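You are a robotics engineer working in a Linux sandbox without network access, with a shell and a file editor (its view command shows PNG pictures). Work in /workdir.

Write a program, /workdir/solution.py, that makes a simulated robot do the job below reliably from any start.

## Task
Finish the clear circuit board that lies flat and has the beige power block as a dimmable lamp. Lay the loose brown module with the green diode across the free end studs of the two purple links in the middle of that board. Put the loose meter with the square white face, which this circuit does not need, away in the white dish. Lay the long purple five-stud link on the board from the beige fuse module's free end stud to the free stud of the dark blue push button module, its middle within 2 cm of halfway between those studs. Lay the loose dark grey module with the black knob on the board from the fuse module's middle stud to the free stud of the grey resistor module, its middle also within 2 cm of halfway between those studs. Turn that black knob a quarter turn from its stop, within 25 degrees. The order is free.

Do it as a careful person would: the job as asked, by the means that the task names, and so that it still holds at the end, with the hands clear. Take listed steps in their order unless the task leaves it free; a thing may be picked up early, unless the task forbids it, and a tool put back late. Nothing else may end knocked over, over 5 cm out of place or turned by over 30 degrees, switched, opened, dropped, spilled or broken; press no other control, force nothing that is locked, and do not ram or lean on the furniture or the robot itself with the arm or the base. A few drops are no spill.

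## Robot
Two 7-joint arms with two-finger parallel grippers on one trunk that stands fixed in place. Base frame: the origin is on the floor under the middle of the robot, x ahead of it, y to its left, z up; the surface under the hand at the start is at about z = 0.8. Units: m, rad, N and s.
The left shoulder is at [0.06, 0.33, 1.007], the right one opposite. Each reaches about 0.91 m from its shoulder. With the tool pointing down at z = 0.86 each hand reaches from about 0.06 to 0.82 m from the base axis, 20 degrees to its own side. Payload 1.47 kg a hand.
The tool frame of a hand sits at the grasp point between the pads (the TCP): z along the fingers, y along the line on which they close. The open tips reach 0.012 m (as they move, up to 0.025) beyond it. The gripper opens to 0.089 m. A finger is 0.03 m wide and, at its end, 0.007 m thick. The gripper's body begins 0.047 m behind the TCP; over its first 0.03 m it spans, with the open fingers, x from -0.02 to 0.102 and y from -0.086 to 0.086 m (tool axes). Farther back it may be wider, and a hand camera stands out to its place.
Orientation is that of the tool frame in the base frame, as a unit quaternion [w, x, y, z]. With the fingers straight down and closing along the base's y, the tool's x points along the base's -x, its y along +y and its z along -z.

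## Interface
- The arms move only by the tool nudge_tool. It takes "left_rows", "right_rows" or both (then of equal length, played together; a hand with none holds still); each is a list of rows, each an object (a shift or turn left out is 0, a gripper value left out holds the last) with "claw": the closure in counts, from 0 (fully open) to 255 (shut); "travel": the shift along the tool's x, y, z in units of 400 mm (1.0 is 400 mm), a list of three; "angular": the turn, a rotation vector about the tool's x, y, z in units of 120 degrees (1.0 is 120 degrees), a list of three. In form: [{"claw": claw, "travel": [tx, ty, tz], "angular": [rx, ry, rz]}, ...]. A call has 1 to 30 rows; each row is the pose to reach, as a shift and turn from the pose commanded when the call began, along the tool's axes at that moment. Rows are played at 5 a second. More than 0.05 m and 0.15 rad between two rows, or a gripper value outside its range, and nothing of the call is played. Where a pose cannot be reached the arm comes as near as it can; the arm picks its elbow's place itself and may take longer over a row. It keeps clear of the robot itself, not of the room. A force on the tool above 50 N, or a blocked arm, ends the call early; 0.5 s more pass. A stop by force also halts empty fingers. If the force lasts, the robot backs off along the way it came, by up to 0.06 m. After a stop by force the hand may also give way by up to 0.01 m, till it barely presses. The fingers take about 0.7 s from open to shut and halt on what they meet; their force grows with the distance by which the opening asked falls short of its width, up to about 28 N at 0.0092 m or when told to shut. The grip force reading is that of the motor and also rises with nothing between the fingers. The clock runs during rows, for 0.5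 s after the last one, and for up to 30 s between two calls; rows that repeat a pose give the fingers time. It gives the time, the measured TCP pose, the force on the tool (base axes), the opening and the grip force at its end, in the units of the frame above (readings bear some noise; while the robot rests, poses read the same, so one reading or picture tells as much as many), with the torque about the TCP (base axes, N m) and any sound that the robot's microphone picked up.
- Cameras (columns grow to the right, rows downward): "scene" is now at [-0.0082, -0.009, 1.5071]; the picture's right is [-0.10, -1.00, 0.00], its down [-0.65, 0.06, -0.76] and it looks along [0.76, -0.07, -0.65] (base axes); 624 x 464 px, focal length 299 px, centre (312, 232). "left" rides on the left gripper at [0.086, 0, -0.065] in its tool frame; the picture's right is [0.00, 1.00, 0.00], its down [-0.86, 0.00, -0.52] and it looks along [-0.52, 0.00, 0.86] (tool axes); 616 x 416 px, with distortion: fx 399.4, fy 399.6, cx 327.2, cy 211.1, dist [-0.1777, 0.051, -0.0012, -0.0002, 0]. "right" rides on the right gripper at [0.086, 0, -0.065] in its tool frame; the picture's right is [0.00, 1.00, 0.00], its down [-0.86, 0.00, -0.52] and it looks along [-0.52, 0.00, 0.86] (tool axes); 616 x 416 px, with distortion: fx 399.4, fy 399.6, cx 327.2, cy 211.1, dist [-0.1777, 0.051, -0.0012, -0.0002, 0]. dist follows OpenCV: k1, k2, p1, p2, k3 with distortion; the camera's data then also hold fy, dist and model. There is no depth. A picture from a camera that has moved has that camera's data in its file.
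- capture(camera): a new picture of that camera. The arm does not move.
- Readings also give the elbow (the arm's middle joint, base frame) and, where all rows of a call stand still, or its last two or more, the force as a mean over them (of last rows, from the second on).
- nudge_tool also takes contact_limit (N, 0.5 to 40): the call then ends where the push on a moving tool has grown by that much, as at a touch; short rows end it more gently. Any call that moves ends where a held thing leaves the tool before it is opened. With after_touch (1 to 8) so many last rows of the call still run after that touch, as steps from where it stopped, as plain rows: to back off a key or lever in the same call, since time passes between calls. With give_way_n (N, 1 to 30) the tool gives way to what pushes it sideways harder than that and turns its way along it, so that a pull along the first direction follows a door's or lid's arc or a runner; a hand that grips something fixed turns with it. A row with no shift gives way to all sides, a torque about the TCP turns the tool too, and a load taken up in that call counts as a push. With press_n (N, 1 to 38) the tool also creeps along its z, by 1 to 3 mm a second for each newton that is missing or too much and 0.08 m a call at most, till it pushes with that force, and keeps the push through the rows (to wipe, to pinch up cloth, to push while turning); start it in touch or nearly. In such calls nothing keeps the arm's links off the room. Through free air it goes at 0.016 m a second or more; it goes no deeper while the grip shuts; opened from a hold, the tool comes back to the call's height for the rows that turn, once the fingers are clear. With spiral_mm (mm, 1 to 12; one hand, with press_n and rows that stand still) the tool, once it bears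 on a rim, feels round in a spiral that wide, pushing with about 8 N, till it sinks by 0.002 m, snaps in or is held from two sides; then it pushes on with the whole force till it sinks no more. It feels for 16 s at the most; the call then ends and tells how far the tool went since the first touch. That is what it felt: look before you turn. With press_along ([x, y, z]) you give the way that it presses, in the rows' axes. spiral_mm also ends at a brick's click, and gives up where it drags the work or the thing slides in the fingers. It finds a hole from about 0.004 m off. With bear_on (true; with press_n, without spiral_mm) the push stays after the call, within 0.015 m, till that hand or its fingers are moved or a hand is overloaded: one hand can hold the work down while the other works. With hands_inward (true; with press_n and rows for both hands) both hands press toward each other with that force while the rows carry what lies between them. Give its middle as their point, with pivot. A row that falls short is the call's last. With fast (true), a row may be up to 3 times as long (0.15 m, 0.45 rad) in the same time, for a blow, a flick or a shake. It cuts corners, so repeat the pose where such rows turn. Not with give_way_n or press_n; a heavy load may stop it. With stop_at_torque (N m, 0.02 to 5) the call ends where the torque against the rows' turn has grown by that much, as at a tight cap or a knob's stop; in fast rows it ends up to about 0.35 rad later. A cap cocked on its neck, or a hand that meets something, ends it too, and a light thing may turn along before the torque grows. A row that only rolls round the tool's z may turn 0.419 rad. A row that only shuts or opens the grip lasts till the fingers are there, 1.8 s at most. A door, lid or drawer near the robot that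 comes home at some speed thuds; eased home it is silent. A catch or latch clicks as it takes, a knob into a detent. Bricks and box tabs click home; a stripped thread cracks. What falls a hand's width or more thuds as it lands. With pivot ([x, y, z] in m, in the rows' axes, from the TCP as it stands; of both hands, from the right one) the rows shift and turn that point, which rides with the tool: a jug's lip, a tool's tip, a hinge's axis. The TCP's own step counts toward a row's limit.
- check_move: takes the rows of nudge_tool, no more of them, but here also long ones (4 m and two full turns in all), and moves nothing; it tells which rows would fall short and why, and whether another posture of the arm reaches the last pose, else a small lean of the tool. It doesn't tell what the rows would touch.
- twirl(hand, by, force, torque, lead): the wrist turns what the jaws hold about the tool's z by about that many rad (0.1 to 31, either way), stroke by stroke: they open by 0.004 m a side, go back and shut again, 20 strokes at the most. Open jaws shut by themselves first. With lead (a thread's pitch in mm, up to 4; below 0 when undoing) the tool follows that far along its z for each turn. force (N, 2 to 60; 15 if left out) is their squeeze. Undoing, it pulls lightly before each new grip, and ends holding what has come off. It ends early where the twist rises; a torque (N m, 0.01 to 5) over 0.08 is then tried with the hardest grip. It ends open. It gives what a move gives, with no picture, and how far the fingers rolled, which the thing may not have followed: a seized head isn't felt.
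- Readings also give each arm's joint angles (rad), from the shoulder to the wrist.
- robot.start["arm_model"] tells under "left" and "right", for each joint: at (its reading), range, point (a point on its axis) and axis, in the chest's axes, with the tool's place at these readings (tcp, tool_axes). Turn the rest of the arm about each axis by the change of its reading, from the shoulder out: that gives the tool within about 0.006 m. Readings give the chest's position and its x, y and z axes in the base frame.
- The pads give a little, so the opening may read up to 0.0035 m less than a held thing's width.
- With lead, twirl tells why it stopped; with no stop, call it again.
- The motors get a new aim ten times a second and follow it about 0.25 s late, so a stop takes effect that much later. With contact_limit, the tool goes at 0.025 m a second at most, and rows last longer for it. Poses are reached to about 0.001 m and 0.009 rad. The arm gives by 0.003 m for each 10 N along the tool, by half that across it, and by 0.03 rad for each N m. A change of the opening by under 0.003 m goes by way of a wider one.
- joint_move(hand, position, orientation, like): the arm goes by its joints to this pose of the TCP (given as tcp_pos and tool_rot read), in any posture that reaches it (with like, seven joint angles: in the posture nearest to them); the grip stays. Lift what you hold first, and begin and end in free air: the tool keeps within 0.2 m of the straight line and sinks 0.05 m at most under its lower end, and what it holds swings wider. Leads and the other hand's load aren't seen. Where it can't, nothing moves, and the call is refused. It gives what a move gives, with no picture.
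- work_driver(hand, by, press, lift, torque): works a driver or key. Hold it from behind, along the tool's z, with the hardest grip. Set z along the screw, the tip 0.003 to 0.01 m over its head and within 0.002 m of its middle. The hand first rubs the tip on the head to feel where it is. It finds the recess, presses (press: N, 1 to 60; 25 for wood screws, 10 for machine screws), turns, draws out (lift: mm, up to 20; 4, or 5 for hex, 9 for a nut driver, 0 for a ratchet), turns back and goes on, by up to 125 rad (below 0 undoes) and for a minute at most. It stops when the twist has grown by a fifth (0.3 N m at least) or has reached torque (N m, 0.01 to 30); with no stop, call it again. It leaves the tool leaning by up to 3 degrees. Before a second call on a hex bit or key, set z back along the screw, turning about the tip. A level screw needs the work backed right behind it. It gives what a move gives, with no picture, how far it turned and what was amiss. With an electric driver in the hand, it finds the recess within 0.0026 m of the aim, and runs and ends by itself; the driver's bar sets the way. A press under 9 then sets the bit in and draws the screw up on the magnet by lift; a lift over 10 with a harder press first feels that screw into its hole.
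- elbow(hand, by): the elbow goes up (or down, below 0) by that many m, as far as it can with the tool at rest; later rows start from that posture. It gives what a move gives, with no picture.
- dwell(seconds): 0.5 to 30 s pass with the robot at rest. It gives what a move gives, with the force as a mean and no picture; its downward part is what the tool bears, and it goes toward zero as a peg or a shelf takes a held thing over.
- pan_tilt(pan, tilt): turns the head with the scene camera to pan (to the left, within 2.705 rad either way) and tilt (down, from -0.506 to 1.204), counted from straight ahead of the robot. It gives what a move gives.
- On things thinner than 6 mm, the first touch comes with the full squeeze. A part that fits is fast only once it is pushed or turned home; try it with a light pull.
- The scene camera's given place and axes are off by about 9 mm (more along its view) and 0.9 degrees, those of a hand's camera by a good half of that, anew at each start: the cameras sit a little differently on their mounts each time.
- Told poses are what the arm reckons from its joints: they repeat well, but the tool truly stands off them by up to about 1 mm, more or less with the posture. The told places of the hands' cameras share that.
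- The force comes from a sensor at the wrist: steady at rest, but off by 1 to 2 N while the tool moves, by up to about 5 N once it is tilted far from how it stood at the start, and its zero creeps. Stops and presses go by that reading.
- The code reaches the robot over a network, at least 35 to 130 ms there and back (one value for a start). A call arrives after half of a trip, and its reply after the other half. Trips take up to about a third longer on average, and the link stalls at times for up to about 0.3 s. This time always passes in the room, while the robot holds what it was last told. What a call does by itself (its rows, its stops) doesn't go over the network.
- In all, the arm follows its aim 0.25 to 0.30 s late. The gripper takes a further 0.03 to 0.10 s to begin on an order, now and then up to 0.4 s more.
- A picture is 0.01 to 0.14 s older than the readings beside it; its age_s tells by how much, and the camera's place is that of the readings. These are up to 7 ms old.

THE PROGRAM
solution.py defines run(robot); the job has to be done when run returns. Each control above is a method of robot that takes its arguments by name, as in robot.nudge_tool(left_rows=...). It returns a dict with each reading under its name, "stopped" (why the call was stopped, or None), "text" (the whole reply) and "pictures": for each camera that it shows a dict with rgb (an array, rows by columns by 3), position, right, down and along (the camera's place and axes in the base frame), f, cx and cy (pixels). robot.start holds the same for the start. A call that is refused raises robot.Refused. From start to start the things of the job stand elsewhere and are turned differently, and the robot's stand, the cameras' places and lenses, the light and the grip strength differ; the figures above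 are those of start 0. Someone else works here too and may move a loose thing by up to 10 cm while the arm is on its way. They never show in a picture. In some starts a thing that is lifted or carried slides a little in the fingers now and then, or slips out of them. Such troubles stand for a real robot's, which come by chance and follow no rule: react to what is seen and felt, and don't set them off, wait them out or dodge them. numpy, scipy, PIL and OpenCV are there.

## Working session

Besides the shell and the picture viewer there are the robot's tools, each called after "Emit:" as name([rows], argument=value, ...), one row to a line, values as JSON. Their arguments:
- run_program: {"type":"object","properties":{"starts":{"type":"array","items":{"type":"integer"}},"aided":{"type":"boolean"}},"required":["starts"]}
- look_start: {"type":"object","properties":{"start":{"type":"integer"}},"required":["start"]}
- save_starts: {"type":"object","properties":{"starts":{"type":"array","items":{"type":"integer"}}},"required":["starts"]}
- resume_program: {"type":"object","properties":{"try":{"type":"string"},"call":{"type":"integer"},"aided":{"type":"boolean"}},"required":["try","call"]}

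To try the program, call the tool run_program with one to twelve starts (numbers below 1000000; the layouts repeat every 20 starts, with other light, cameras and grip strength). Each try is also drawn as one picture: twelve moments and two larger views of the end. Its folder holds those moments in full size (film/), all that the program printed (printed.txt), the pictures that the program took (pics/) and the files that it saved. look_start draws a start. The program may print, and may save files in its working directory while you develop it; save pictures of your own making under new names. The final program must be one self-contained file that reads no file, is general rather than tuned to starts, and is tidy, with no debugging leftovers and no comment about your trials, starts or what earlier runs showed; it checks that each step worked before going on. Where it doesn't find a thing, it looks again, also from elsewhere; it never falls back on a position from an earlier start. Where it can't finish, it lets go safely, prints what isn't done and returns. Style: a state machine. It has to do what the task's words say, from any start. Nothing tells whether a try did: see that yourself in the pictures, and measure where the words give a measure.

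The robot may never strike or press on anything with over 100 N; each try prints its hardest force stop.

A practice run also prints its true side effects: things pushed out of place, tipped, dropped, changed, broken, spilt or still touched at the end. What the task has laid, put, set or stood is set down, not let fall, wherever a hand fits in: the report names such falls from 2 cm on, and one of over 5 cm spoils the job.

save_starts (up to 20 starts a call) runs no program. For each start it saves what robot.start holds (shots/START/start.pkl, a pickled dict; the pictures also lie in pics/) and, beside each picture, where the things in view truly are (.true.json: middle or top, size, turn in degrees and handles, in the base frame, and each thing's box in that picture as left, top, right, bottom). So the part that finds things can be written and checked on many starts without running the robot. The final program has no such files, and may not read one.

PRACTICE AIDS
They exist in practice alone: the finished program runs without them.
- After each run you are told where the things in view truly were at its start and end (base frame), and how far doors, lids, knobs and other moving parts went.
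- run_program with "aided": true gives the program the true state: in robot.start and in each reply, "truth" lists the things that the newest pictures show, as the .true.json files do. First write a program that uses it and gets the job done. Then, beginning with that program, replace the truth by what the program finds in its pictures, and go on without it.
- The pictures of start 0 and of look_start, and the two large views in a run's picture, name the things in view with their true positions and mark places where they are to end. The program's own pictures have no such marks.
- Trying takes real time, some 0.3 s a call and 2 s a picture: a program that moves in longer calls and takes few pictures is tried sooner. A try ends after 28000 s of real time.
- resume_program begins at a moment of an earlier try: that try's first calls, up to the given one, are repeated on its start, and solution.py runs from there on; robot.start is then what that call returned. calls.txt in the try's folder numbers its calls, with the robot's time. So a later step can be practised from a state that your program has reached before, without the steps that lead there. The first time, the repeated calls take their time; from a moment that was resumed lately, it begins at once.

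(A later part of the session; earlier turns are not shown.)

```bash
cd /workdir && wc -l src/* && cat src/3_vision.py
```

```text
  106 src/1_geometry.py
  217 src/2_models.py
  269 src/3_vision.py
  108 src/4_arm.py
  114 src/5_bench.py
  186 src/6_hand.py
  125 src/7_plan.py
  363 src/8_job.py
 1488 total
# ---------------------------------------------------------------- vision

def colour_features(rgb):
    """Log brightness and two hue ratios."""
    r, g, b = np.moveaxis(np.log(rgb + 25.0), -1, 0)
    return np.float32([(r + g + b) / 3, 2.5 * (r - g), 2.5 * (b - g)])


def line_features(rgb):
    """Strength and direction of lines, for things that have much the table's colour."""
    dy, dx = np.gradient(colour_features(rgb)[0])
    tensor = np.array([cv2.GaussianBlur(product, (0, 0), 1.2)
                       for product in (dx * dx + dy * dy, dx * dx - dy * dy, 2 * dx * dy)])
    return tensor / (tensor[0] + 0.015 ** 2)


def features_for(model, rgb):
    return line_features(rgb) if model is MODELS["dish"] else colour_features(rgb)


def camera_pose(shot):
    return pose_from(shot["position"], [shot["right"], shot["down"], shot["along"]])


class Picture:
    """A white-balanced picture with its camera's pose and a mask of what is not hidden."""

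    def __init__(self, shot, correction=np.eye(4)):
        rgb = np.float32(shot["rgb"])
        lit = rgb[(rgb.min(axis=2) > 50) & (rgb.max(axis=2) < 245)]
        self.rgb = rgb / np.median(lit / lit[:, 1:2], axis=0) if len(lit) else rgb
        self.focal = np.array([shot["f"], shot.get("fy", shot["f"])])
        self.centre = np.array([shot["cx"], shot["cy"]])
        self.distortion = shot.get("dist", np.zeros(5))
        self.camera = camera_pose(shot) @ correction
        self.clear = np.zeros(rgb.shape[:2], np.float32)
        self.clear[3:-3, 3:-3] = 1

    def project(self, points, correction=np.eye(4)):
        camera = self.camera @ correction
        x, y, depth = np.moveaxis((points - camera[:3, 3]) @ camera[:3, :3], -1, 0)
        x, y = (np.clip(v / np.maximum(depth, 1e-3), -2, 2) for v in (x, y))
        k1, k2, p1, p2, k3 = self.distortion
        r2 = x * x + y * y
        gain = 1 + r2 * (k1 + r2 * (k2 + r2 * k3))
        return self.centre + self.focal * np.stack(
            [x * gain + 2 * p1 * x * y + p2 * (r2 + 2 * x * x),
             y * gain + 2 * p2 * x * y + p1 * (r2 + 2 * y * y)], axis=-1)

    def hide(self, points):
        hull = cv2.convexHull(np.int32(self.project(points)))
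        cv2.fillConvexPoly(self.clear, hull, 0)
        cv2.polylines(self.clear, [hull], True, 0, 3)

    def sample(self, pixels):
        """Colours at a 2-D array of pixels, and which of them are in plain view."""
        pixels = np.float32(pixels)
        return (cv2.remap(self.rgb, pixels, None, cv2.INTER_LINEAR, borderMode=cv2.BORDER_REPLICATE),
                cv2.remap(self.clear, pixels, None, cv2.INTER_NEAREST) > 0)

    def pixels_per_metre(self, point):
        return self.focal[0] / norm(point - self.camera[:3, 3])


def draw_template(model, yaw, slant, cell):
    """The model as a top view shows it, when seen with that slant (shift per height)."""
    fine = 3
    extent = np.abs(frame(yaw=yaw)[:2, :2]) @ model.half + 0.014
    size = 2 * np.int32(extent / cell) + 1
    canvas = np.full((*size[::-1] * fine, 3), TABLE_GREY, np.uint8)
    cover = np.zeros(canvas.shape[:2], np.uint8)
    for patch in model.patches:
        outline = patch.placed(frame(yaw=yaw)).outline
        for z in np.linspace(patch.z - patch.wall, patch.z, 1 + int(patch.wall / 0.003)):
            spots = (outline + (z - model.plane) * slant) * fine / cell + (size * fine - 1) / 2
            ring = [np.int32(np.round(spots * 8))]
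            cv2.fillPoly(canvas, ring, patch.colour, shift=3)
            cv2.fillPoly(cover, ring, 1, shift=3)
            cv2.polylines(cover, ring, True, 1, int(0.01 * fine / cell), shift=3)
    canvas, weight = (cv2.resize(np.float32(image), tuple(map(int, size)), interpolation=cv2.INTER_AREA)
                      for image in (canvas, cover))
    return features_for(model, cv2.GaussianBlur(canvas, (0, 0), 0.7)), weight / weight.sum()


def correlate(view, seen, template, weight):
    """Normalised correlation of a template with a view, over the part of it that is in sight."""
    share = np.maximum(cv2.filter2D(seen, -1, weight), 1e-3)

    def mean(image, kernel=1):
        return cv2.filter2D(image * seen, -1, kernel * weight) / share

    view_level, template_level = mean(view[0]), mean(1, template[0])
    match = sum(map(mean, view, template)) - view_level * template_level
    view_spread = np.maximum(mean((view ** 2).sum(axis=0)) - view_level ** 2, 0) + 0.07 ** 2
    template_spread = np.maximum(mean(1, (template ** 2).sum(axis=0)) - template_level ** 2, 1e-3)
    return match / np.sqrt(view_spread * template_spread) * share ** 0.25 * (share > 0.3)


def search(picture, model, middle, radius):
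    """The best matches (score, pose) of a model lying level within a square about a point."""
    cell = max(0.0015, radius / 180, model.half[0] / 45)
    plane = TABLE_Z + model.plane
    cells = int((radius + model.half[0]) / cell)
    fine = (np.arange(4 * cells) - 0.5) * cell / 2 - cells * cell
    xs, ys = np.meshgrid(middle[0] + fine, middle[1] + fine)
    rgb, seen = picture.sample(picture.project(np.stack([xs, ys, np.full_like(xs, plane)], -1)))
    view = features_for(model, cv2.resize(rgb, None, fx=0.5, fy=0.5, interpolation=cv2.INTER_AREA))
    seen = cv2.erode(np.float32(seen[::2, ::2]), None)
    eye = picture.camera[:3, 3]
    slant = np.clip((middle[:2] - eye[:2]) / (eye[2] - plane), -1, 1)
    step = (5 if model.half[0] > 0.05 else 10) * DEG
    best, best_yaw = np.zeros_like(seen), np.zeros_like(seen)
    for yaw in np.arange(0, model.period - 1e-6, step):
        score = correlate(view, seen, *draw_template(model, yaw, slant, cell))
        best_yaw[score > best] = yaw
        best = np.maximum(best, score)
    within = np.zeros(best.shape, np.uint8)
    border = int(model.half[0] / cell)
    within[border:-border, border:-border] = 1
    best *= np.hypot(xs, ys)[::2, ::2] < REACH
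    matches = []
    for _ in range(4 + int(radius / 0.08)):
        _, score, _, (column, row) = cv2.minMaxLoc(best, within)
        x, y = middle[:2] + (np.array([column, row]) - cells) * cell
        matches.append((score, frame(x, y, TABLE_Z, best_yaw[row, column])))
        cv2.circle(best, (column, row), int(0.015 / cell), 0, -1)
    return [match for match in matches if match[0] > 0.35]


def find_edges(picture, model, pose, reach):
    """For each visible edge point of the model, the matching colour step within reach of it.

    Gives the model points, the pixels found, the edge normals there and the steps' strength.
    """
    eye = apply(inv(pose), picture.camera[None, :3, 3])
    points = model.points.copy()
    points[:, 2] -= model.walls * (((eye - points) * model.outward).sum(axis=1) > 0)
    pixels = picture.project(apply(pose, points))
    ahead = points + 1e-4 * np.cross((0, 0, 1), model.outward)
    along = unit(picture.project(apply(pose, ahead)) - pixels)
    normals = np.c_[-along[:, 1], along[:, 0]]
    span = max(2.0, reach * picture.pixels_per_metre(pose[:3, 3]))
    offsets = np.arange(-int(2 * span) - 2, int(2 * span) + 3) / 2
    line = pixels[:, None] + offsets[:, None] * normals[:, None]
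    rgb, seen = picture.sample(line)
    rgb = (rgb + sum(picture.sample(line + side * along[:, None])[0] for side in (-1, 1))) / 3
    profile = np.einsum("nkc,nc->nk", rgb, model.cues)
    steps = (profile[:, :-4] - profile[:, 4:]) / (rgb.mean(axis=(1, 2))[:, None] + 15) * seen[:, 2:-2]
    before, here, after = steps[:, :-2], steps[:, 1:-1], steps[:, 2:]
    offsets = offsets[3:-3]
    merit = np.sqrt(np.maximum(here, 0)) * (here >= before) * (here >= after)
    pick = np.arange(len(points)), np.argmax(merit * (1 - 0.5 * (offsets / span) ** 2), axis=1)
    bend = np.minimum(before[pick] - 2 * here[pick] + after[pick], -1e-6)
    shift = offsets[pick[1]] + np.clip((before[pick] - after[pick]) / bend / 4, -0.25, 0.25)
    strength = np.clip((merit[pick] ** 2 - 0.06) / 0.12, 0, 1)
    visible = seen[:, seen.shape[1] // 2]
    return [v[visible] for v in (points, pixels + shift[:, None] * normals, normals, strength)]


@dataclass
class Sighting:
    pose: np.ndarray
    support: float        # share of the visible edges that were found where the pose puts them
    visible: float        # share of the edges in view


# How far a fit may stray from its guess: x, y, z, yaw, pitch, roll in the thing's own axes.
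LYING = (0.01, 0.01, 0, 0.2, 0, 0)
LEVEL = (0.01, 0.01, 0.01, 0.2, 0.02, 0.02)
ANYHOW = (0.01, 0.01, 0.01, 0.2, 0.2, 0.1)
HELD = (0.002, 0.001, 0.001, 0.02, 0.02, 0.02)
MOUNT_PLAY = (0.005, 0.005, 0.005, 0.01, 0.01, 0.01)


def fit(picture, model, guess, slack, reach=0.004):
    """Pull a model's edges onto those in the picture, looking less far for them each round."""
    free = np.diag(slack)[np.nonzero(slack)]
    state, identity = np.zeros(len(free)), np.eye(len(free))

    def misses(values):
        pixels = picture.project(apply(guess @ frame(*values @ free), points))
        return ((pixels - found) * normals).sum(axis=1)

    for span in np.geomspace(reach, 0.0006, 8):
        points, found, normals, strength = find_edges(picture, model, guess @ frame(*state @ free), span)
        if len(points) < 10:
            return Sighting(guess, 0.0, 0.0)
        tolerance = max(0.7, 0.5 * span * picture.pixels_per_metre(guess[:3, 3]))
        for _ in range(3):
            miss = misses(state)
            slopes = np.array([misses(state + 1e-3 * axis) - miss for axis in identity]) / 1e-3
            weighted = slopes * strength / (1 + (miss / tolerance) ** 2) ** 2 / (2 * tolerance) ** 2
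            state = state - np.linalg.solve(weighted @ slopes.T + identity, weighted @ miss + state)
    support = np.mean(strength * (np.abs(misses(state)) < 1.7 * tolerance))
    return Sighting(guess @ frame(*state @ free), support, len(points) / len(model.points))


def solve_mount(pictures, poses):
    """The board's pose and the correction of a hand camera's mount that explain all its views."""
    points = MODELS["board"].points[::8]
    shown = [picture.project(apply(pose, points)) for picture, pose in zip(pictures, poses)]
    seen = [picture.sample(pixels[None])[1][0] for picture, pixels in zip(pictures, shown)]

    def unpack(values):
        return on_table(poses[0]) @ frame(*values[:2], yaw=values[2]), frame(*values[3:])

    def misses(values):
        board, correction = unpack(values)
        return np.concatenate(
            [(picture.project(apply(board, points), correction) - pixels)[used].ravel() / 3
             for picture, pixels, used in zip(pictures, shown, seen)] + [values[3:] / MOUNT_PLAY])

    return unpack(least_squares(misses, np.zeros(9), x_scale=0.01).x)


def slid_along_view(picture, pose, height):
    """The pose that shows at the same spot of the picture, but lies that much higher."""
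    ray = picture.camera[:3, 3] - raised(pose, PLATE)[:3, 3]
    return frame(*ray * height / ray[2]) @ pose


def best_fit(picture, model, guesses, slack):
    sightings = [fit(picture, model, guess, slack) for guess in guesses]
    return max(sightings, key=lambda sighting: sighting.support * sighting.visible ** 0.25)


def features_at(picture, pose, points):
    """Colour features at a 2-D array of points given in a thing's own axes."""
    return colour_features(picture.sample(picture.project(apply(pose, points)))[0])


def shows_label(picture, pose):
    """Whether the link lies face up: its yellow label is on one side of its middle stud."""
    label = lattice(np.linspace(0.009, 0.019, 21), np.linspace(-0.002, 0.002, 9), [PLATE])
    blueness = features_at(picture, pose, np.array([label, label * (-1, 1, 1)]))[2]
    return np.ptp(blueness.mean(axis=1)) > 0.3


def plus_end_first(picture, pose):
    """The diode's pose, turned if need be so that its plus sign and its label are where they belong."""
    ink = np.r_[lattice(np.linspace(0.006, 0.012, 5), (-0.0015, 0, 0.0015), [PLATE]),
                lattice((-0.018, -0.0175, -0.017), (-0.0032, 0.0032), [PLATE])]
    return max((pose, pose @ frame(yaw=np.pi)), key=lambda way: features_at(picture, way, ink[None])[0].sum())


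def knob_angle(picture, pose):
    """How far the knob's pointer stands clockwise from the module's axis; None if it isn't seen.

    The pointer is the bright bar from the middle to the rim of an even, dark disc.
    """
    cell = 0.0002
    xs, ys = np.meshgrid(*[np.arange(-65, 66) * cell] * 2)
    view = features_at(picture, pose, np.stack([xs, ys, np.full_like(xs, KNOB_TOP)], -1))[0]
    x, y = xs[38:-38, 38:-38], ys[38:-38, 38:-38]
    within = (np.abs(xs) < 0.004) & (np.abs(ys) < 0.0075)
    readings = []
    for angle in np.arange(0, 360, 3) * DEG:
        ahead, aside = x * np.cos(angle) - y * np.sin(angle), x * np.sin(angle) + y * np.cos(angle)
        distance, top = np.hypot(np.minimum(ahead - 0.001, 0), aside), np.hypot(x, y) < 0.0052
        levels, spreads = [], []
        for weight in (top * np.clip(2 - distance / 0.0003, 0, 1), top * np.clip(distance / 0.0003 - 3.5, 0, 1)):
            mean, square = (cv2.filter2D(image, -1, weight / weight.sum()) for image in (view, view ** 2))
            levels.append(mean)
            spreads.append(np.sqrt(np.maximum(square - mean ** 2, 0)))
        readings.append(((levels[0] - levels[1] - spreads[0] - 2 * spreads[1])[within].max(), angle))
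    contrast, angle = max(readings)
    return wrap(angle - 70 * DEG, np.pi) + 70 * DEG if contrast > 0.03 else None
```

```bash
cd /workdir && cat dev/bench.py dev/b3.py; cat build.sh; cat dev/ed.py; cat dev/show.sh
```

```text
from logs import *
import re,os
from multiprocessing import Pool
cv2.setNumThreads(1)
def collect():
    out=[]; rng=np.random.default_rng(1)
    for d in sorted(glob.glob('/workdir/runs/0*')):
        run=d.split('/')[-1]; k=int(run[:3])
        if not (k in (15,16,17,26,27,28) or k>31): continue
        run=run.replace('_start','_'); txt=open(d+'/debug.txt').read()
        got=[(int(m.group(1)),m.group(2),np.array(m.group(3).split(),float)) for m in re.finditer(r'\[(\d+)\] locate (\w+) True \[([^\]]*)\]',txt)]
        for n,f,i in pics(run):
            if not i or i['load'] or i['part'] not in PARTS or i['state'] not in('find','approach','turn_knob'): continue
            nxt=[v for c,nm,v in got if nm==i['part'] and c>=n]
            if not nxt: continue
            P=frame(*nxt[0][:3]/1000,*nxt[0][3:]*DEG)
            s=fit(mkpic(f,i),MODELS[i['part']],P,LYING)
            if s.visible<.9 or s.support<.6: continue
            off=rng.uniform(-.045,.045,2)*(rng.random()<.5)
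            out.append((run,n,f,i,s.pose,off))
    return out
def one(c):
    run,n,f,i,P,off=c; name=i['part']; p=mkpic(f,i); b=S.Bench(); b.poses=dict(i['poses'])
    if off.any(): b.poses[name]=frame(*off)@P
    else: b.poses[name]=P@frame(*np.random.default_rng(n).uniform(-.003,.003,2))
    log=[]; old=b.refine; ms=[]; oldm=b.matches
    def rf(*a): r=old(*a); log.append(r); return r
    def mm(*a): r=oldm(*a); ms.extend(r); return r
    b.refine=rf; b.matches=mm; t=time.process_time()
    ok=b.locate(p,name,b.poses[name],.08)
    good=[(m[0],r.support*r.visible) for m,r in zip(ms,log) if alike(r.pose,P,.004,.1)]
    bad=[m[0]+r.support*r.visible for m,r in zip(ms,log) if not alike(r.pose,P,.008,.2)]
    return name,P[2,3]>.805,ok and alike(b.poses[name],P,.004,.1),max(good,default=(0,0),key=sum),max(bad,default=0),time.process_time()-t
def evaluate(names=PARTS,show=0):
    C=[c for c in pickle.load(open('/tmp/bench.pkl','rb')) if c[3]['part'] in names]
    with Pool(os.cpu_count()) as p: R=p.map(one,C)
    for name in names:
        for up in (0,1):
            r=[x for x in R if x[0]==name and x[1]==up]
            if r: print(name,'up' if up else 'table',len(r),'miss',sum(not x[2] for x in r),'score',np.percentile([x[3][0] for x in r],[0,3,10,50]).round(2),'merit',np.percentile([sum(x[3]) for x in r],[0,3,10,50]).round(2),'false',np.percentile([x[4] for x in r],[90,100]).round(2),'t',round(np.mean([x[5] for x in r]),2))
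    if show: print([(c[0],c[1],c[3]['part'],bool(c[5].any())) for c,x in zip(C,R) if not x[2]][:show])
if __name__=='__main__':
    pickle.dump(collect(),open('/tmp/bench.pkl','wb')); evaluate()
from b2 import *
import inspect
hard=pickle.load(open('/tmp/hard.pkl','rb'))
SRC={n:inspect.getsource(getattr(S,n)) for n in('search','draw_template','features_for')}
def variant(tag,*subs):
    for n,s in SRC.items():
        for a,b in subs: s=s.replace(a,b)
        exec(s,S.__dict__)
    ev(tag,hard)
step=('(5 if model.half[0] > 0.05 else 10)','5')
wide=('int(0.01 * fine / cell)','int(0.02 * fine / cell)')
def lines(w): return ('else colour_features(rgb)',f'else np.r_[colour_features(rgb), {w} * line_features(rgb)[1:]]')
variant('step5',step); variant('wide',wide)
for w in (.15,.3): variant(f'lines{w}',lines(w))
variant('lines.3 step5',lines(.3),step)
S.MODELS['dimmer'].patches[-1].colour=(42,)*3
variant('lines.3 knob42',lines(.3))
#!/bin/bash
cd /workdir
cat src/[0-9]_*.py > solution.py
[ "$1" = "debug" ] && cat dev/debug_tail.py >> solution.py
python3 -m py_compile solution.py && wc -l solution.py
def sub(f,a,b):
    import glob
    f=glob.glob(f'/workdir/src/{f}_*.py')[0] if isinstance(f,int) else f
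    s=open(f).read(); assert s.count(a)==1,(f,a,s.count(a)); open(f,'w').write(s.replace(a,b))
#!/bin/bash
# compact view of a run's debug log: show.sh DIR [regex]
grep -v "^        \|stopped in row" /workdir/runs/$1/debug.txt | sed 's/  */ /g' | grep -E "${2:-.}" | cut -c1-${3:-170}
```

```bash
cd /workdir && cat src/1_geometry.py src/2_models.py src/4_arm.py
```

```text
"""Finish the snap-circuit lamp: lay the diode, link and knob module, set the knob, stow the meter.

The file has five layers: outline models of the things, vision that fits those models to
pictures, an arm model with a planner, a thin driver for the hands, and the state machine.
Poses are 4 x 4 matrices; lengths are in metres, angles in radians.
"""
import itertools
from collections import Counter, deque
from contextlib import suppress
from dataclasses import dataclass
from enum import Enum, auto

import cv2
import numpy as np
from scipy.optimize import least_squares
from scipy.spatial.transform import Rotation

TABLE_Z = 0.8
REACH = 0.95       # from the robot's axis; what lies farther off is no part of the job
HANDS = ("left", "right")
DEG = np.pi / 180
UP = np.array([0.0, 0.0, 1.0])
FINGERS_DOWN = np.diag([1.0, -1.0, -1.0, 1.0])
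inv = np.linalg.inv
norm = np.linalg.norm


# ---------------------------------------------------------------- geometry

def frame(x=0.0, y=0.0, z=0.0, yaw=0.0, pitch=0.0, roll=0.0):
    cy, cp, cr = np.cos([yaw, pitch, roll])
    sy, sp, sr = np.sin([yaw, pitch, roll])
    return np.array([[cy * cp, cy * sp * sr - sy * cr, cy * sp * cr + sy * sr, x],
                     [sy * cp, sy * sp * sr + cy * cr, sy * sp * cr - cy * sr, y],
                     [-sp, cp * sr, cp * cr, z],
                     [0.0, 0.0, 0.0, 1.0]])


def pose_from(position, axes):
    pose = frame(*position)
    pose[:3, :3] = Rotation.from_matrix(np.transpose(axes)).as_matrix()
    return pose


def unit(vectors):
    return vectors / (norm(vectors, axis=-1, keepdims=True) + 1e-12)


def apply(pose, points):
    """Points (n, 3) carried by one pose or by a stack of poses."""
    return points @ np.swapaxes(pose[..., :3, :3], -1, -2) + pose[..., None, :3, 3]


def wrap(angle, period=2 * np.pi):
    return (angle + period / 2) % period - period / 2


def yaw_of(pose):
    return np.arctan2(pose[1, 0], pose[0, 0])


def tilt_of(pose):
    return np.arccos(np.clip(pose[2, 2], -1, 1))


def on_table(pose):
    return frame(pose[0, 3], pose[1, 3], TABLE_Z, yaw_of(pose))


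def raised(pose, height):
    return frame(z=height) @ pose


def apart(a, b):
    """Distance and angle between two poses."""
    return norm(a[:3, 3] - b[:3, 3]), Rotation.from_matrix(a[:3, :3].T @ b[:3, :3]).magnitude()


def alike(a, b, distance, angle, period=np.pi):
    """Whether two poses are that near to each other, seen from above."""
    return norm(a[:2, 3] - b[:2, 3]) < distance and abs(wrap(yaw_of(a) - yaw_of(b), period)) < angle


def facing(pose, other):
    """The pose, or the same turned end for end, whichever points like the other."""
    return pose if pose[:3, 0] @ other[:3, 0] > 0 else pose @ frame(yaw=np.pi)


def between(a, b, steps):
    """Poses on the straight way from a to b, without a."""
    share = np.arange(1, steps + 1)[:, None] / steps
    turn = Rotation.from_matrix(a[:3, :3].T @ b[:3, :3]).as_rotvec()
    poses = np.tile(np.eye(4), (steps, 1, 1))
    poses[:, :3, :3] = a[:3, :3] @ Rotation.from_rotvec(share * turn).as_matrix()
    poses[:, :3, 3] = a[:3, 3] + share * (b[:3, 3] - a[:3, 3])
    return poses


def lattice(*ranges):
    return np.array(list(itertools.product(*ranges)), float)


def at_height(outline, z):
    return np.c_[outline, np.full(len(outline), z)]


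# ---------------------------------------------------------------- what the things look like

GRID = 0.028      # stud spacing of the kit
PLATE = 0.007     # thickness of a module or link
BOARD = 0.004     # thickness of the clear board
STUD = 0.0027     # width of a stud
KNOB = 0.014      # and of the knob
PERCH = 0.002     # a part that is laid on studs, not pressed home, rests this high above them

TABLE_GREY, RIM, METAL, INK = (118, 118, 118), (175, 172, 165), (170, 170, 170), (185, 182, 182)
PURPLE, BROWN, GREEN, BEIGE = (92, 50, 115), (130, 78, 52), (55, 130, 55), (200, 162, 120)
SLATE, BLACK, WHITE = (66, 70, 72), (32, 32, 32), (185, 186, 176)
LIGHT_BLUE, DARK_BLUE, CLEAR = (105, 135, 160), (58, 88, 115), (128, 127, 142)


@dataclass
class Patch:
    """A level face. Its edge is used for fitting if it has a cue: the colour step into it."""
    outline: np.ndarray
    z: float
    colour: tuple
    cue: np.ndarray = None
    wall: float = 0.0     # depth of side walls of the same colour

    def placed(self, pose):
        outline = apply(pose, at_height(self.outline, 0))[:, :2]
        return Patch(outline, self.z + pose[2, 3], self.colour, self.cue, self.wall)


def step_cue(inner, outer):
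    step = np.subtract(inner, outer, dtype=float)
    return step / norm(step)


def hue_cue(colour):
    return 2 * step_cue(colour, [np.mean(colour)] * 3)


def octagon(half_x, half_y, cut=1e-4, x=0.0, y=0.0):
    half = [(half_x, half_y - cut), (half_x - cut, half_y),
            (cut - half_x, half_y), (-half_x, half_y - cut)]
    return np.r_[half, np.negative(half)] + (x, y)


def rounded(half_x, half_y, radius, x=0.0):
    angles = (np.arange(20) + 0.5) * np.pi / 10
    rays = np.c_[np.cos(angles), np.sin(angles)]
    return np.sign(rays) * (half_x - radius, half_y - radius) + 1.012 * radius * rays + (x, 0)


def disc(radius, x=0.0):
    return rounded(radius, radius, radius, x)


def stud_patches(colour, places):
    cue = -hue_cue(colour) if np.ptp(colour) > 30 else step_cue(METAL, BLACK)
    return [Patch(disc(0.0041, GRID * k), PLATE + 0.0003, METAL, cue) for k in places]


def module_patches(colour, studs=(-1, 1)):
    cue = hue_cue(colour) if np.mean(colour) > 120 else step_cue(colour, RIM)
    return [Patch(octagon(0.0385, 0.0105, 0.006), PLATE, RIM),
            Patch(octagon(0.0373, 0.0093, 0.0053), PLATE, colour, cue),
            *stud_patches(colour, studs)]


def link_patches(studs):
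    places = np.arange(studs) - (studs - 1) / 2
    side = [(GRID * k + dx, y) for k in places[::-1]
            for dx, y in ((0.0075, 0.005), (0.003, 0.007), (-0.003, 0.007), (-0.0075, 0.005))]
    end = GRID * places[-1] + 0.007
    side[0], side[-1] = (end, 0.003), (-end, 0.003)
    return [Patch(np.r_[side, np.negative(side)], PLATE, PURPLE, hue_cue(PURPLE), 0.003),
            *stud_patches(PURPLE, places)]


def spanning(peg_a, peg_b, level):
    """Pose on the board of a part that joins two pegs (row, column), on the given storey."""
    a, b = (GRID * (np.array(peg) - (4.5, 0)) for peg in (peg_a, peg_b))
    return frame(*(a + b) / 2, BOARD + PLATE * level, np.arctan2(b[1] - a[1], b[0] - a[0]))


def block(half_x, half_y, top, x=0.0, y=0.0):
    """An upright box: the pose of its top face and its half sizes."""
    return frame(x, y, top), np.array([half_x, half_y])


class Model:
    """A thing's faces (for vision) and boxes (for clearance), about the middle of its foot."""

    def __init__(self, patches, blocks, plane=PLATE, symmetric=True, spacing=0.0015):
        self.patches, self.blocks, self.plane = patches, blocks, plane
        self.period = np.pi if symmetric else 2 * np.pi
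        self.half = np.abs(np.vstack([p.outline for p in patches])).max(axis=0)
        self.underside = lattice(np.linspace(-1, 1, 9) * self.half[0],
                                 np.array([-1, 1]) * blocks[0][1][1], [0])
        self.corners = np.vstack([at_height(p.outline, z) for p in patches for z in (0, p.z)])
        samples = [sample for k, patch in enumerate(patches) if patch.cue is not None
                   for sample in self._edge_samples(patch, patches[k + 1:], spacing)]
        self.points, self.outward, self.cues, self.walls = map(np.array, zip(*samples))

    @staticmethod
    def _edge_samples(patch, later, spacing):
        ring = np.r_[patch.outline, patch.outline[:1]]
        sides = np.diff(ring, axis=0)
        lengths = norm(sides, axis=1)
        ends = np.cumsum(lengths)
        covers = [np.float32(p.outline * 1000) for p in later if p.z > patch.z + 0.002]
        count = 2 * int(ends[-1] / spacing / 2)
        for run_length in (np.arange(count) + 0.5) * ends[-1] / count:
            k = np.searchsorted(ends, run_length)
            along = sides[k] / lengths[k]
            point = ring[k + 1] - along * (ends[k] - run_length)
            if all(cv2.pointPolygonTest(c, tuple(point * 1000), True) < -1.5 for c in covers):
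                yield (*point, patch.z), (along[1], -along[0], 0), patch.cue, patch.wall


FITTED = [(spanning((0, -2), (0, 0), 0), module_patches(BEIGE, (-1, 0, 1))),    # fuse
          (spanning((2, -1), (4, -1), 0), module_patches(SLATE)),               # resistors
          (spanning((4, 1), (6, 1), 0), module_patches(SLATE)),
          (spanning((4, -2), (6, -2), 0), module_patches(DARK_BLUE)),           # push button
          (spanning((2, 1), (3, 1), 0), link_patches(2)),
          (spanning((0, 0), (0, 2), 1), module_patches(LIGHT_BLUE)),            # slide switch
          (spanning((2, 0), (2, 2), 1), link_patches(3)),
          (spanning((3, 1), (4, 1), 1), link_patches(2)),
          (spanning((4, -1), (4, 0), 1), link_patches(2)),
          (spanning((6, -2), (6, -1), 1), link_patches(2)),
          (spanning((6, -1), (6, 1), 2), module_patches(WHITE)[:1])]            # white diode


def board_model():
    patches = [Patch(rounded(0.14, 0.098, 0.006), BOARD, CLEAR),
               Patch(octagon(0.0385, 0.0235, 0.005, -0.098, 0.07), BOARD + PLATE, BEIGE)]
    blocks = [block(0.14, 0.098, 0.0072),
              block(0.0385, 0.0235, 0.014, -0.098, 0.07),     # power block
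              block(0.028, 0.013, 0.030, -0.088, 0.081),
              block(0.008, 0.018, 0.072, -0.091, 0.093),      # its plug and lead
              block(0.03, 0.006, 0.06, -0.065, 0.106),
              block(0.1, 0.004, 0.004, 0.06, 0.105),
              block(0.005, 0.008, 0.029, -0.126, 0.028),      # slide switch
              block(0.006, 0.006, 0.021, 0.014, -0.056),      # push button
              block(0.004, 0.004, 0.034, 0.042, 0.0),         # white diode
              block(0.007, 0.007, 0.022, 0.042, 0.056)]       # spare spacers
    for pose, faces in FITTED:
        half = faces[0].outline.max(axis=0)
        patches += [face.placed(pose) for face in faces]
        blocks += [(raised(pose, PLATE), half),
                   (raised(pose, PLATE + 0.004), np.array([half[0] - half[1], 0]) + 0.0025)]
    patches.append(Patch(octagon(0.027, 0.012, x=-0.088, y=0.081), 0.030, BEIGE, wall=0.019))
    return Model(patches, blocks, plane=0.014, symmetric=False, spacing=0.002)


KNOB_TOP = 0.0293
LIGHTER = step_cue(WHITE, BLACK)
MODELS = {
    "board": board_model(),
    "dish": Model([Patch(rounded(0.055, 0.0375, 0.009), 0.014, (150, 150, 145), 2 * LIGHTER),
                   Patch(rounded(0.053, 0.0355, 0.007), 0.014, (122, 122, 117), -2 * LIGHTER),
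                   Patch(rounded(0.049, 0.0315, 0.006), 0.014, (135, 135, 130))],
                  [block(0.055, 0.0375, 0.003)]
                  + [block(0.055, 0.002, 0.014, y=y) for y in (-0.0355, 0.0355)]
                  + [block(0.002, 0.0375, 0.014, x=x) for x in (-0.053, 0.053)],
                  plane=0.014, spacing=0.003),
    "dimmer": Model(module_patches(SLATE) + [Patch(disc(0.007), KNOB_TOP, BLACK, wall=0.022)],
                    [block(0.0385, 0.0105, PLATE), block(0.031, 0.003, 0.0105),
                     block(0.008, 0.008, KNOB_TOP)]),
    "diode": Model(module_patches(BROWN)
                   + [Patch(octagon(0.004, 0.001, x=-0.0175), PLATE, INK),
                      Patch(octagon(0.001, 0.004, x=-0.0175), PLATE, INK),
                      Patch(octagon(0.009, 0.0018, x=0.0133), PLATE, (165, 145, 135)),
                      Patch(disc(0.0034), PLATE + 0.002, GREEN, hue_cue(np.subtract(GREEN, BROWN)))],
                   [block(0.0385, 0.0105, PLATE), block(0.031, 0.003, 0.0115)], symmetric=False),
    "link": Model(link_patches(5), [block(0.063, 0.007, PLATE), block(0.059, 0.003, 0.0105)]),
    "meter": Model(module_patches((45, 45, 45))
                   + [Patch(octagon(0.0183, 0.0144), 0.0185, BLACK, wall=0.0115),
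                      Patch(octagon(0.0171, 0.0132), 0.017, WHITE, LIGHTER)],
                   [block(0.0385, 0.0105, PLATE), block(0.03, 0.002, 0.0105),
                    block(0.0183, 0.0144, 0.019)], plane=0.013),
}

# Where the parts belong on the board. The diode's plus end (its -x) faces the power block's plus.
SEATS = {"dimmer": raised(spanning((0, -1), (2, -1), 1), PERCH),
         "diode": raised(spanning((2, 0), (4, 0), 2), PERCH),
         "link": raised(spanning((0, -2), (4, -2), 1), PERCH)}


# ---------------------------------------------------------------- the gripper's shape

FINGER_HALF_WIDTH = 0.015
FULL_OPENING = 0.089


def tip_reach(opening):
    """How far the fingertips stand beyond the TCP; they swing forward as they shut."""
    return np.sqrt(0.055 ** 2 - (0.0355 - (FULL_OPENING - opening) / 2) ** 2) - 0.030


def finger_boxes(opening, samples=2):
    """Points on the slim end and on the thicker root of both fingers."""
    tip, across = tip_reach(opening), FINGER_HALF_WIDTH * np.linspace(-1, 1, samples)
    return [lattice(across, side * (opening / 2 + np.array([0, thickness])), tip - np.linspace(*span, 1 + samples // 2))
            for side in (-1, 1) for thickness, span in ((0.007, (0, 0.016)), (0.0135, (0.016, 0.05)))]


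def hand_outline(opening):
    """Points on the fingers, their knuckles and the underside of the gripper and its camera."""
    return np.vstack([*finger_boxes(opening, 7),
                      lattice((-0.018, 0, 0.018), np.linspace(-1, 1, 7) * (opening / 2 + 0.03), [-0.025]),
                      lattice((-0.03, 0, 0.03), np.linspace(-0.086, 0.086, 9), [-0.047]),
                      lattice((0.06, 0.08, 0.102), (-0.025, 0, 0.025), [-0.047])])


def lowest(tool, opening):
    """The height of the lowest corner of the fingers."""
    return apply(tool, np.vstack(finger_boxes(opening)))[:, 2].min()


# ---------------------------------------------------------------- the arms

SWIVELS = DEG * np.array([15, 25, 40, 55, 70, 85])   # how far the elbow may lean inward
LANE = 0.33            # the room to the sides isn't surveyed, so the arms keep within this if they can
LANE_START = 0.15
NECK_RADIUS = 0.11


class Arm:
    """Kinematics of one arm, its bulk as a chain of balls, and the choice of its posture."""

    def __init__(self, start, hand):
        model = start["arm_model"][hand]
        chest = pose_from(start["chest position"], start["chest axes"])
        self.side = 1 if hand == "left" else -1
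        self.reference = np.array(model["at"])
        self.points = apply(chest, np.array(model["point"]))
        self.axes = unit(np.array(model["axis"])) @ chest[:3, :3].T
        self.tool = chest @ pose_from(model["tcp"], model["tool_axes"])
        self.shoulder = self.points[1]
        self.refused = deque(maxlen=6)      # postures that the robot would not go to
        self.low, self.high = np.transpose(model["range"]) + [[0.1], [-0.1]]
        self.high[1], self.low[3], self.low[5] = -0.15, 0.6, 0.35    # no straight shoulder, elbow or wrist

    def forward(self, angles):
        """Tool poses, joint points and joint axes for rows of joint angles."""
        link = np.tile(np.eye(4), (len(angles), 1, 1))
        step = link.copy()
        points, axes = [], []
        for point, axis, change in zip(self.points, self.axes, (angles - self.reference).T):
            points.append(link[:, :3, :3] @ point + link[:, :3, 3])
            axes.append(link[:, :3, :3] @ axis)
            step[:, :3, :3] = Rotation.from_rotvec(np.outer(change, axis)).as_matrix()
            step[:, :3, 3] = point - step[:, :3, :3] @ point
            link = link @ step
        return link @ self.tool, np.stack(points, axis=1), np.stack(axes, axis=1)

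    def balls(self, angles):
        """Centres and radii of balls that cover the arm and the hand."""
        tools, points, axes = self.forward(angles)
        shoulder, upper, elbow, wrist, flange = (points[:, k] for k in (1, 2, 3, 5, 6))
        bulge, forearm, knuckle = -axes[:, 3], -self.side * axes[:, 4], -axes[:, 5]
        chain = [(0.4 * shoulder + 0.6 * upper, 0.055), (elbow, 0.055), (elbow + 0.085 * bulge, 0.055),
                 ((elbow + wrist) / 2 - 0.125 * forearm + 0.07 * bulge, 0.055),
                 (wrist - 0.24 * forearm + 0.03 * bulge, 0.055), (wrist - 0.18 * forearm, 0.05),
                 (wrist - 0.12 * forearm, 0.05), (wrist - 0.06 * forearm - 0.025 * knuckle, 0.045),
                 (wrist - 0.03 * knuckle, 0.045), (wrist + 0.04 * knuckle, 0.045),
                 ((wrist + flange) / 2 - 0.045 * tools[:, :3, 2] + 0.04 * knuckle, 0.045)]
        hand = np.array([(0, 0, -0.25, 0.045), (0, 0, -0.18, 0.045), (0, 0, -0.11, 0.05),
                         (0.086, 0, -0.075, 0.025), (0, -0.05, -0.06, 0.03), (0, 0.05, -0.06, 0.03)])
        centres, radii = zip(*chain)
        return (np.concatenate([np.stack(centres, axis=1), apply(tools, hand[:, :3])], axis=1),
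                np.r_[radii, hand[:, 3]])

    def solve(self, goals, swivels, seed):
        """Joint angles for each goal and swivel of the elbow, and whether they reach the goal."""
        inward = self.side * unit(np.cross(goals[:, :3, 3] - self.shoulder, UP))
        lean = np.outer(np.cos(swivels), UP) + np.sin(swivels)[:, None] * inward
        angles = np.tile(np.array(seed, float), (len(goals), 1))
        busy = np.arange(len(goals))
        for _ in range(25):
            tools, points, axes = self.forward(angles[busy])
            turn = Rotation.from_matrix(goals[busy, :3, :3] @ tools[:, :3, :3].swapaxes(1, 2))
            miss = np.c_[goals[busy, :3, 3] - tools[:, :3, 3], 0.3 * turn.as_rotvec(),
                         -0.3 * (axes[:, 3] * lean[busy]).sum(axis=1)]
            swing = np.cross(axes, axes[:, 3:4]) @ lean[busy, :, None] * (np.arange(7) < 3)[:, None]
            slopes = np.concatenate(
                [np.cross(axes, tools[:, None, :3, 3] - points), 0.3 * axes, 0.3 * swing], axis=2)
            step = np.linalg.solve(slopes @ slopes.swapaxes(1, 2) + 1e-4 * np.eye(7),
                                   slopes @ miss[..., None])[..., 0]
            angles[busy] += step / np.maximum(1, np.abs(step).max(axis=1, keepdims=True) / 0.4)
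            busy = busy[norm(miss, axis=1) > 3e-4]
            if not len(busy):
                break
        angles[:, 6] = wrap(angles[:, 6])
        return angles, ~np.isin(np.arange(len(goals)), busy)

    def strain(self, angles, others):
        """How much postures stick out of the lane or strain the elbow; infinite where not allowed."""
        centres, radii = self.balls(angles)
        room = [(norm(centres[:, :, None] - others[0], axis=-1) - others[1]).min(axis=2) - 0.025,
                norm(centres[..., :2], axis=-1) - NECK_RADIUS, centres[..., 2] - TABLE_Z - 0.01]
        allowed = ((np.min(room, axis=0) > radii).all(axis=1)
                   & ((angles > self.low) & (angles < self.high)).all(axis=1))
        for posture in self.refused:
            allowed &= norm(angles - posture, axis=1) > 0.2
        excess = np.minimum(self.side * centres[..., 1] - LANE, centres[..., 0] - LANE_START) + radii
        cramp = np.maximum(angles[:, 3] - 2.6, 0) / 0.1 + (np.maximum(0.95 - angles[:, 3], 0) / 0.25) ** 3
        return np.where(allowed, norm(np.maximum(excess, 0), axis=1) / 0.05 + cramp, np.inf)

    def postures(self, goals, others, previous=None):
        """The best joint angles for each goal and their cost; near the previous ones, if given."""
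        angles = np.zeros((len(goals), len(SWIVELS), 7))
        costs = np.full(angles.shape[:2], np.inf)
        near = norm(goals[:, :3, 3] - 0.25 * goals[:, :3, 2] - self.shoulder, axis=1) < 0.725
        if near.any():
            swivels = np.tile(SWIVELS, near.sum())
            seed = (-1.4, -0.7, 1.7, 1.9, 0.5, 1.1, 0) if previous is None else previous
            found, reached = self.solve(np.repeat(goals[near], len(SWIVELS), axis=0), swivels, seed)
            cost = np.where(reached, self.strain(found, others), np.inf) + 0.1 * swivels
            if previous is not None:
                jump = np.abs(found - previous)
                cost += np.where(jump.max(axis=1) < 2, 0.2 * (jump[:, :6] ** 2).sum(axis=1), np.inf)
            angles[near], costs[near] = found.reshape(-1, len(SWIVELS), 7), cost.reshape(near.sum(), -1)
        best = np.arange(len(goals)), costs.argmin(axis=1)
        return angles[best], costs[best]
```

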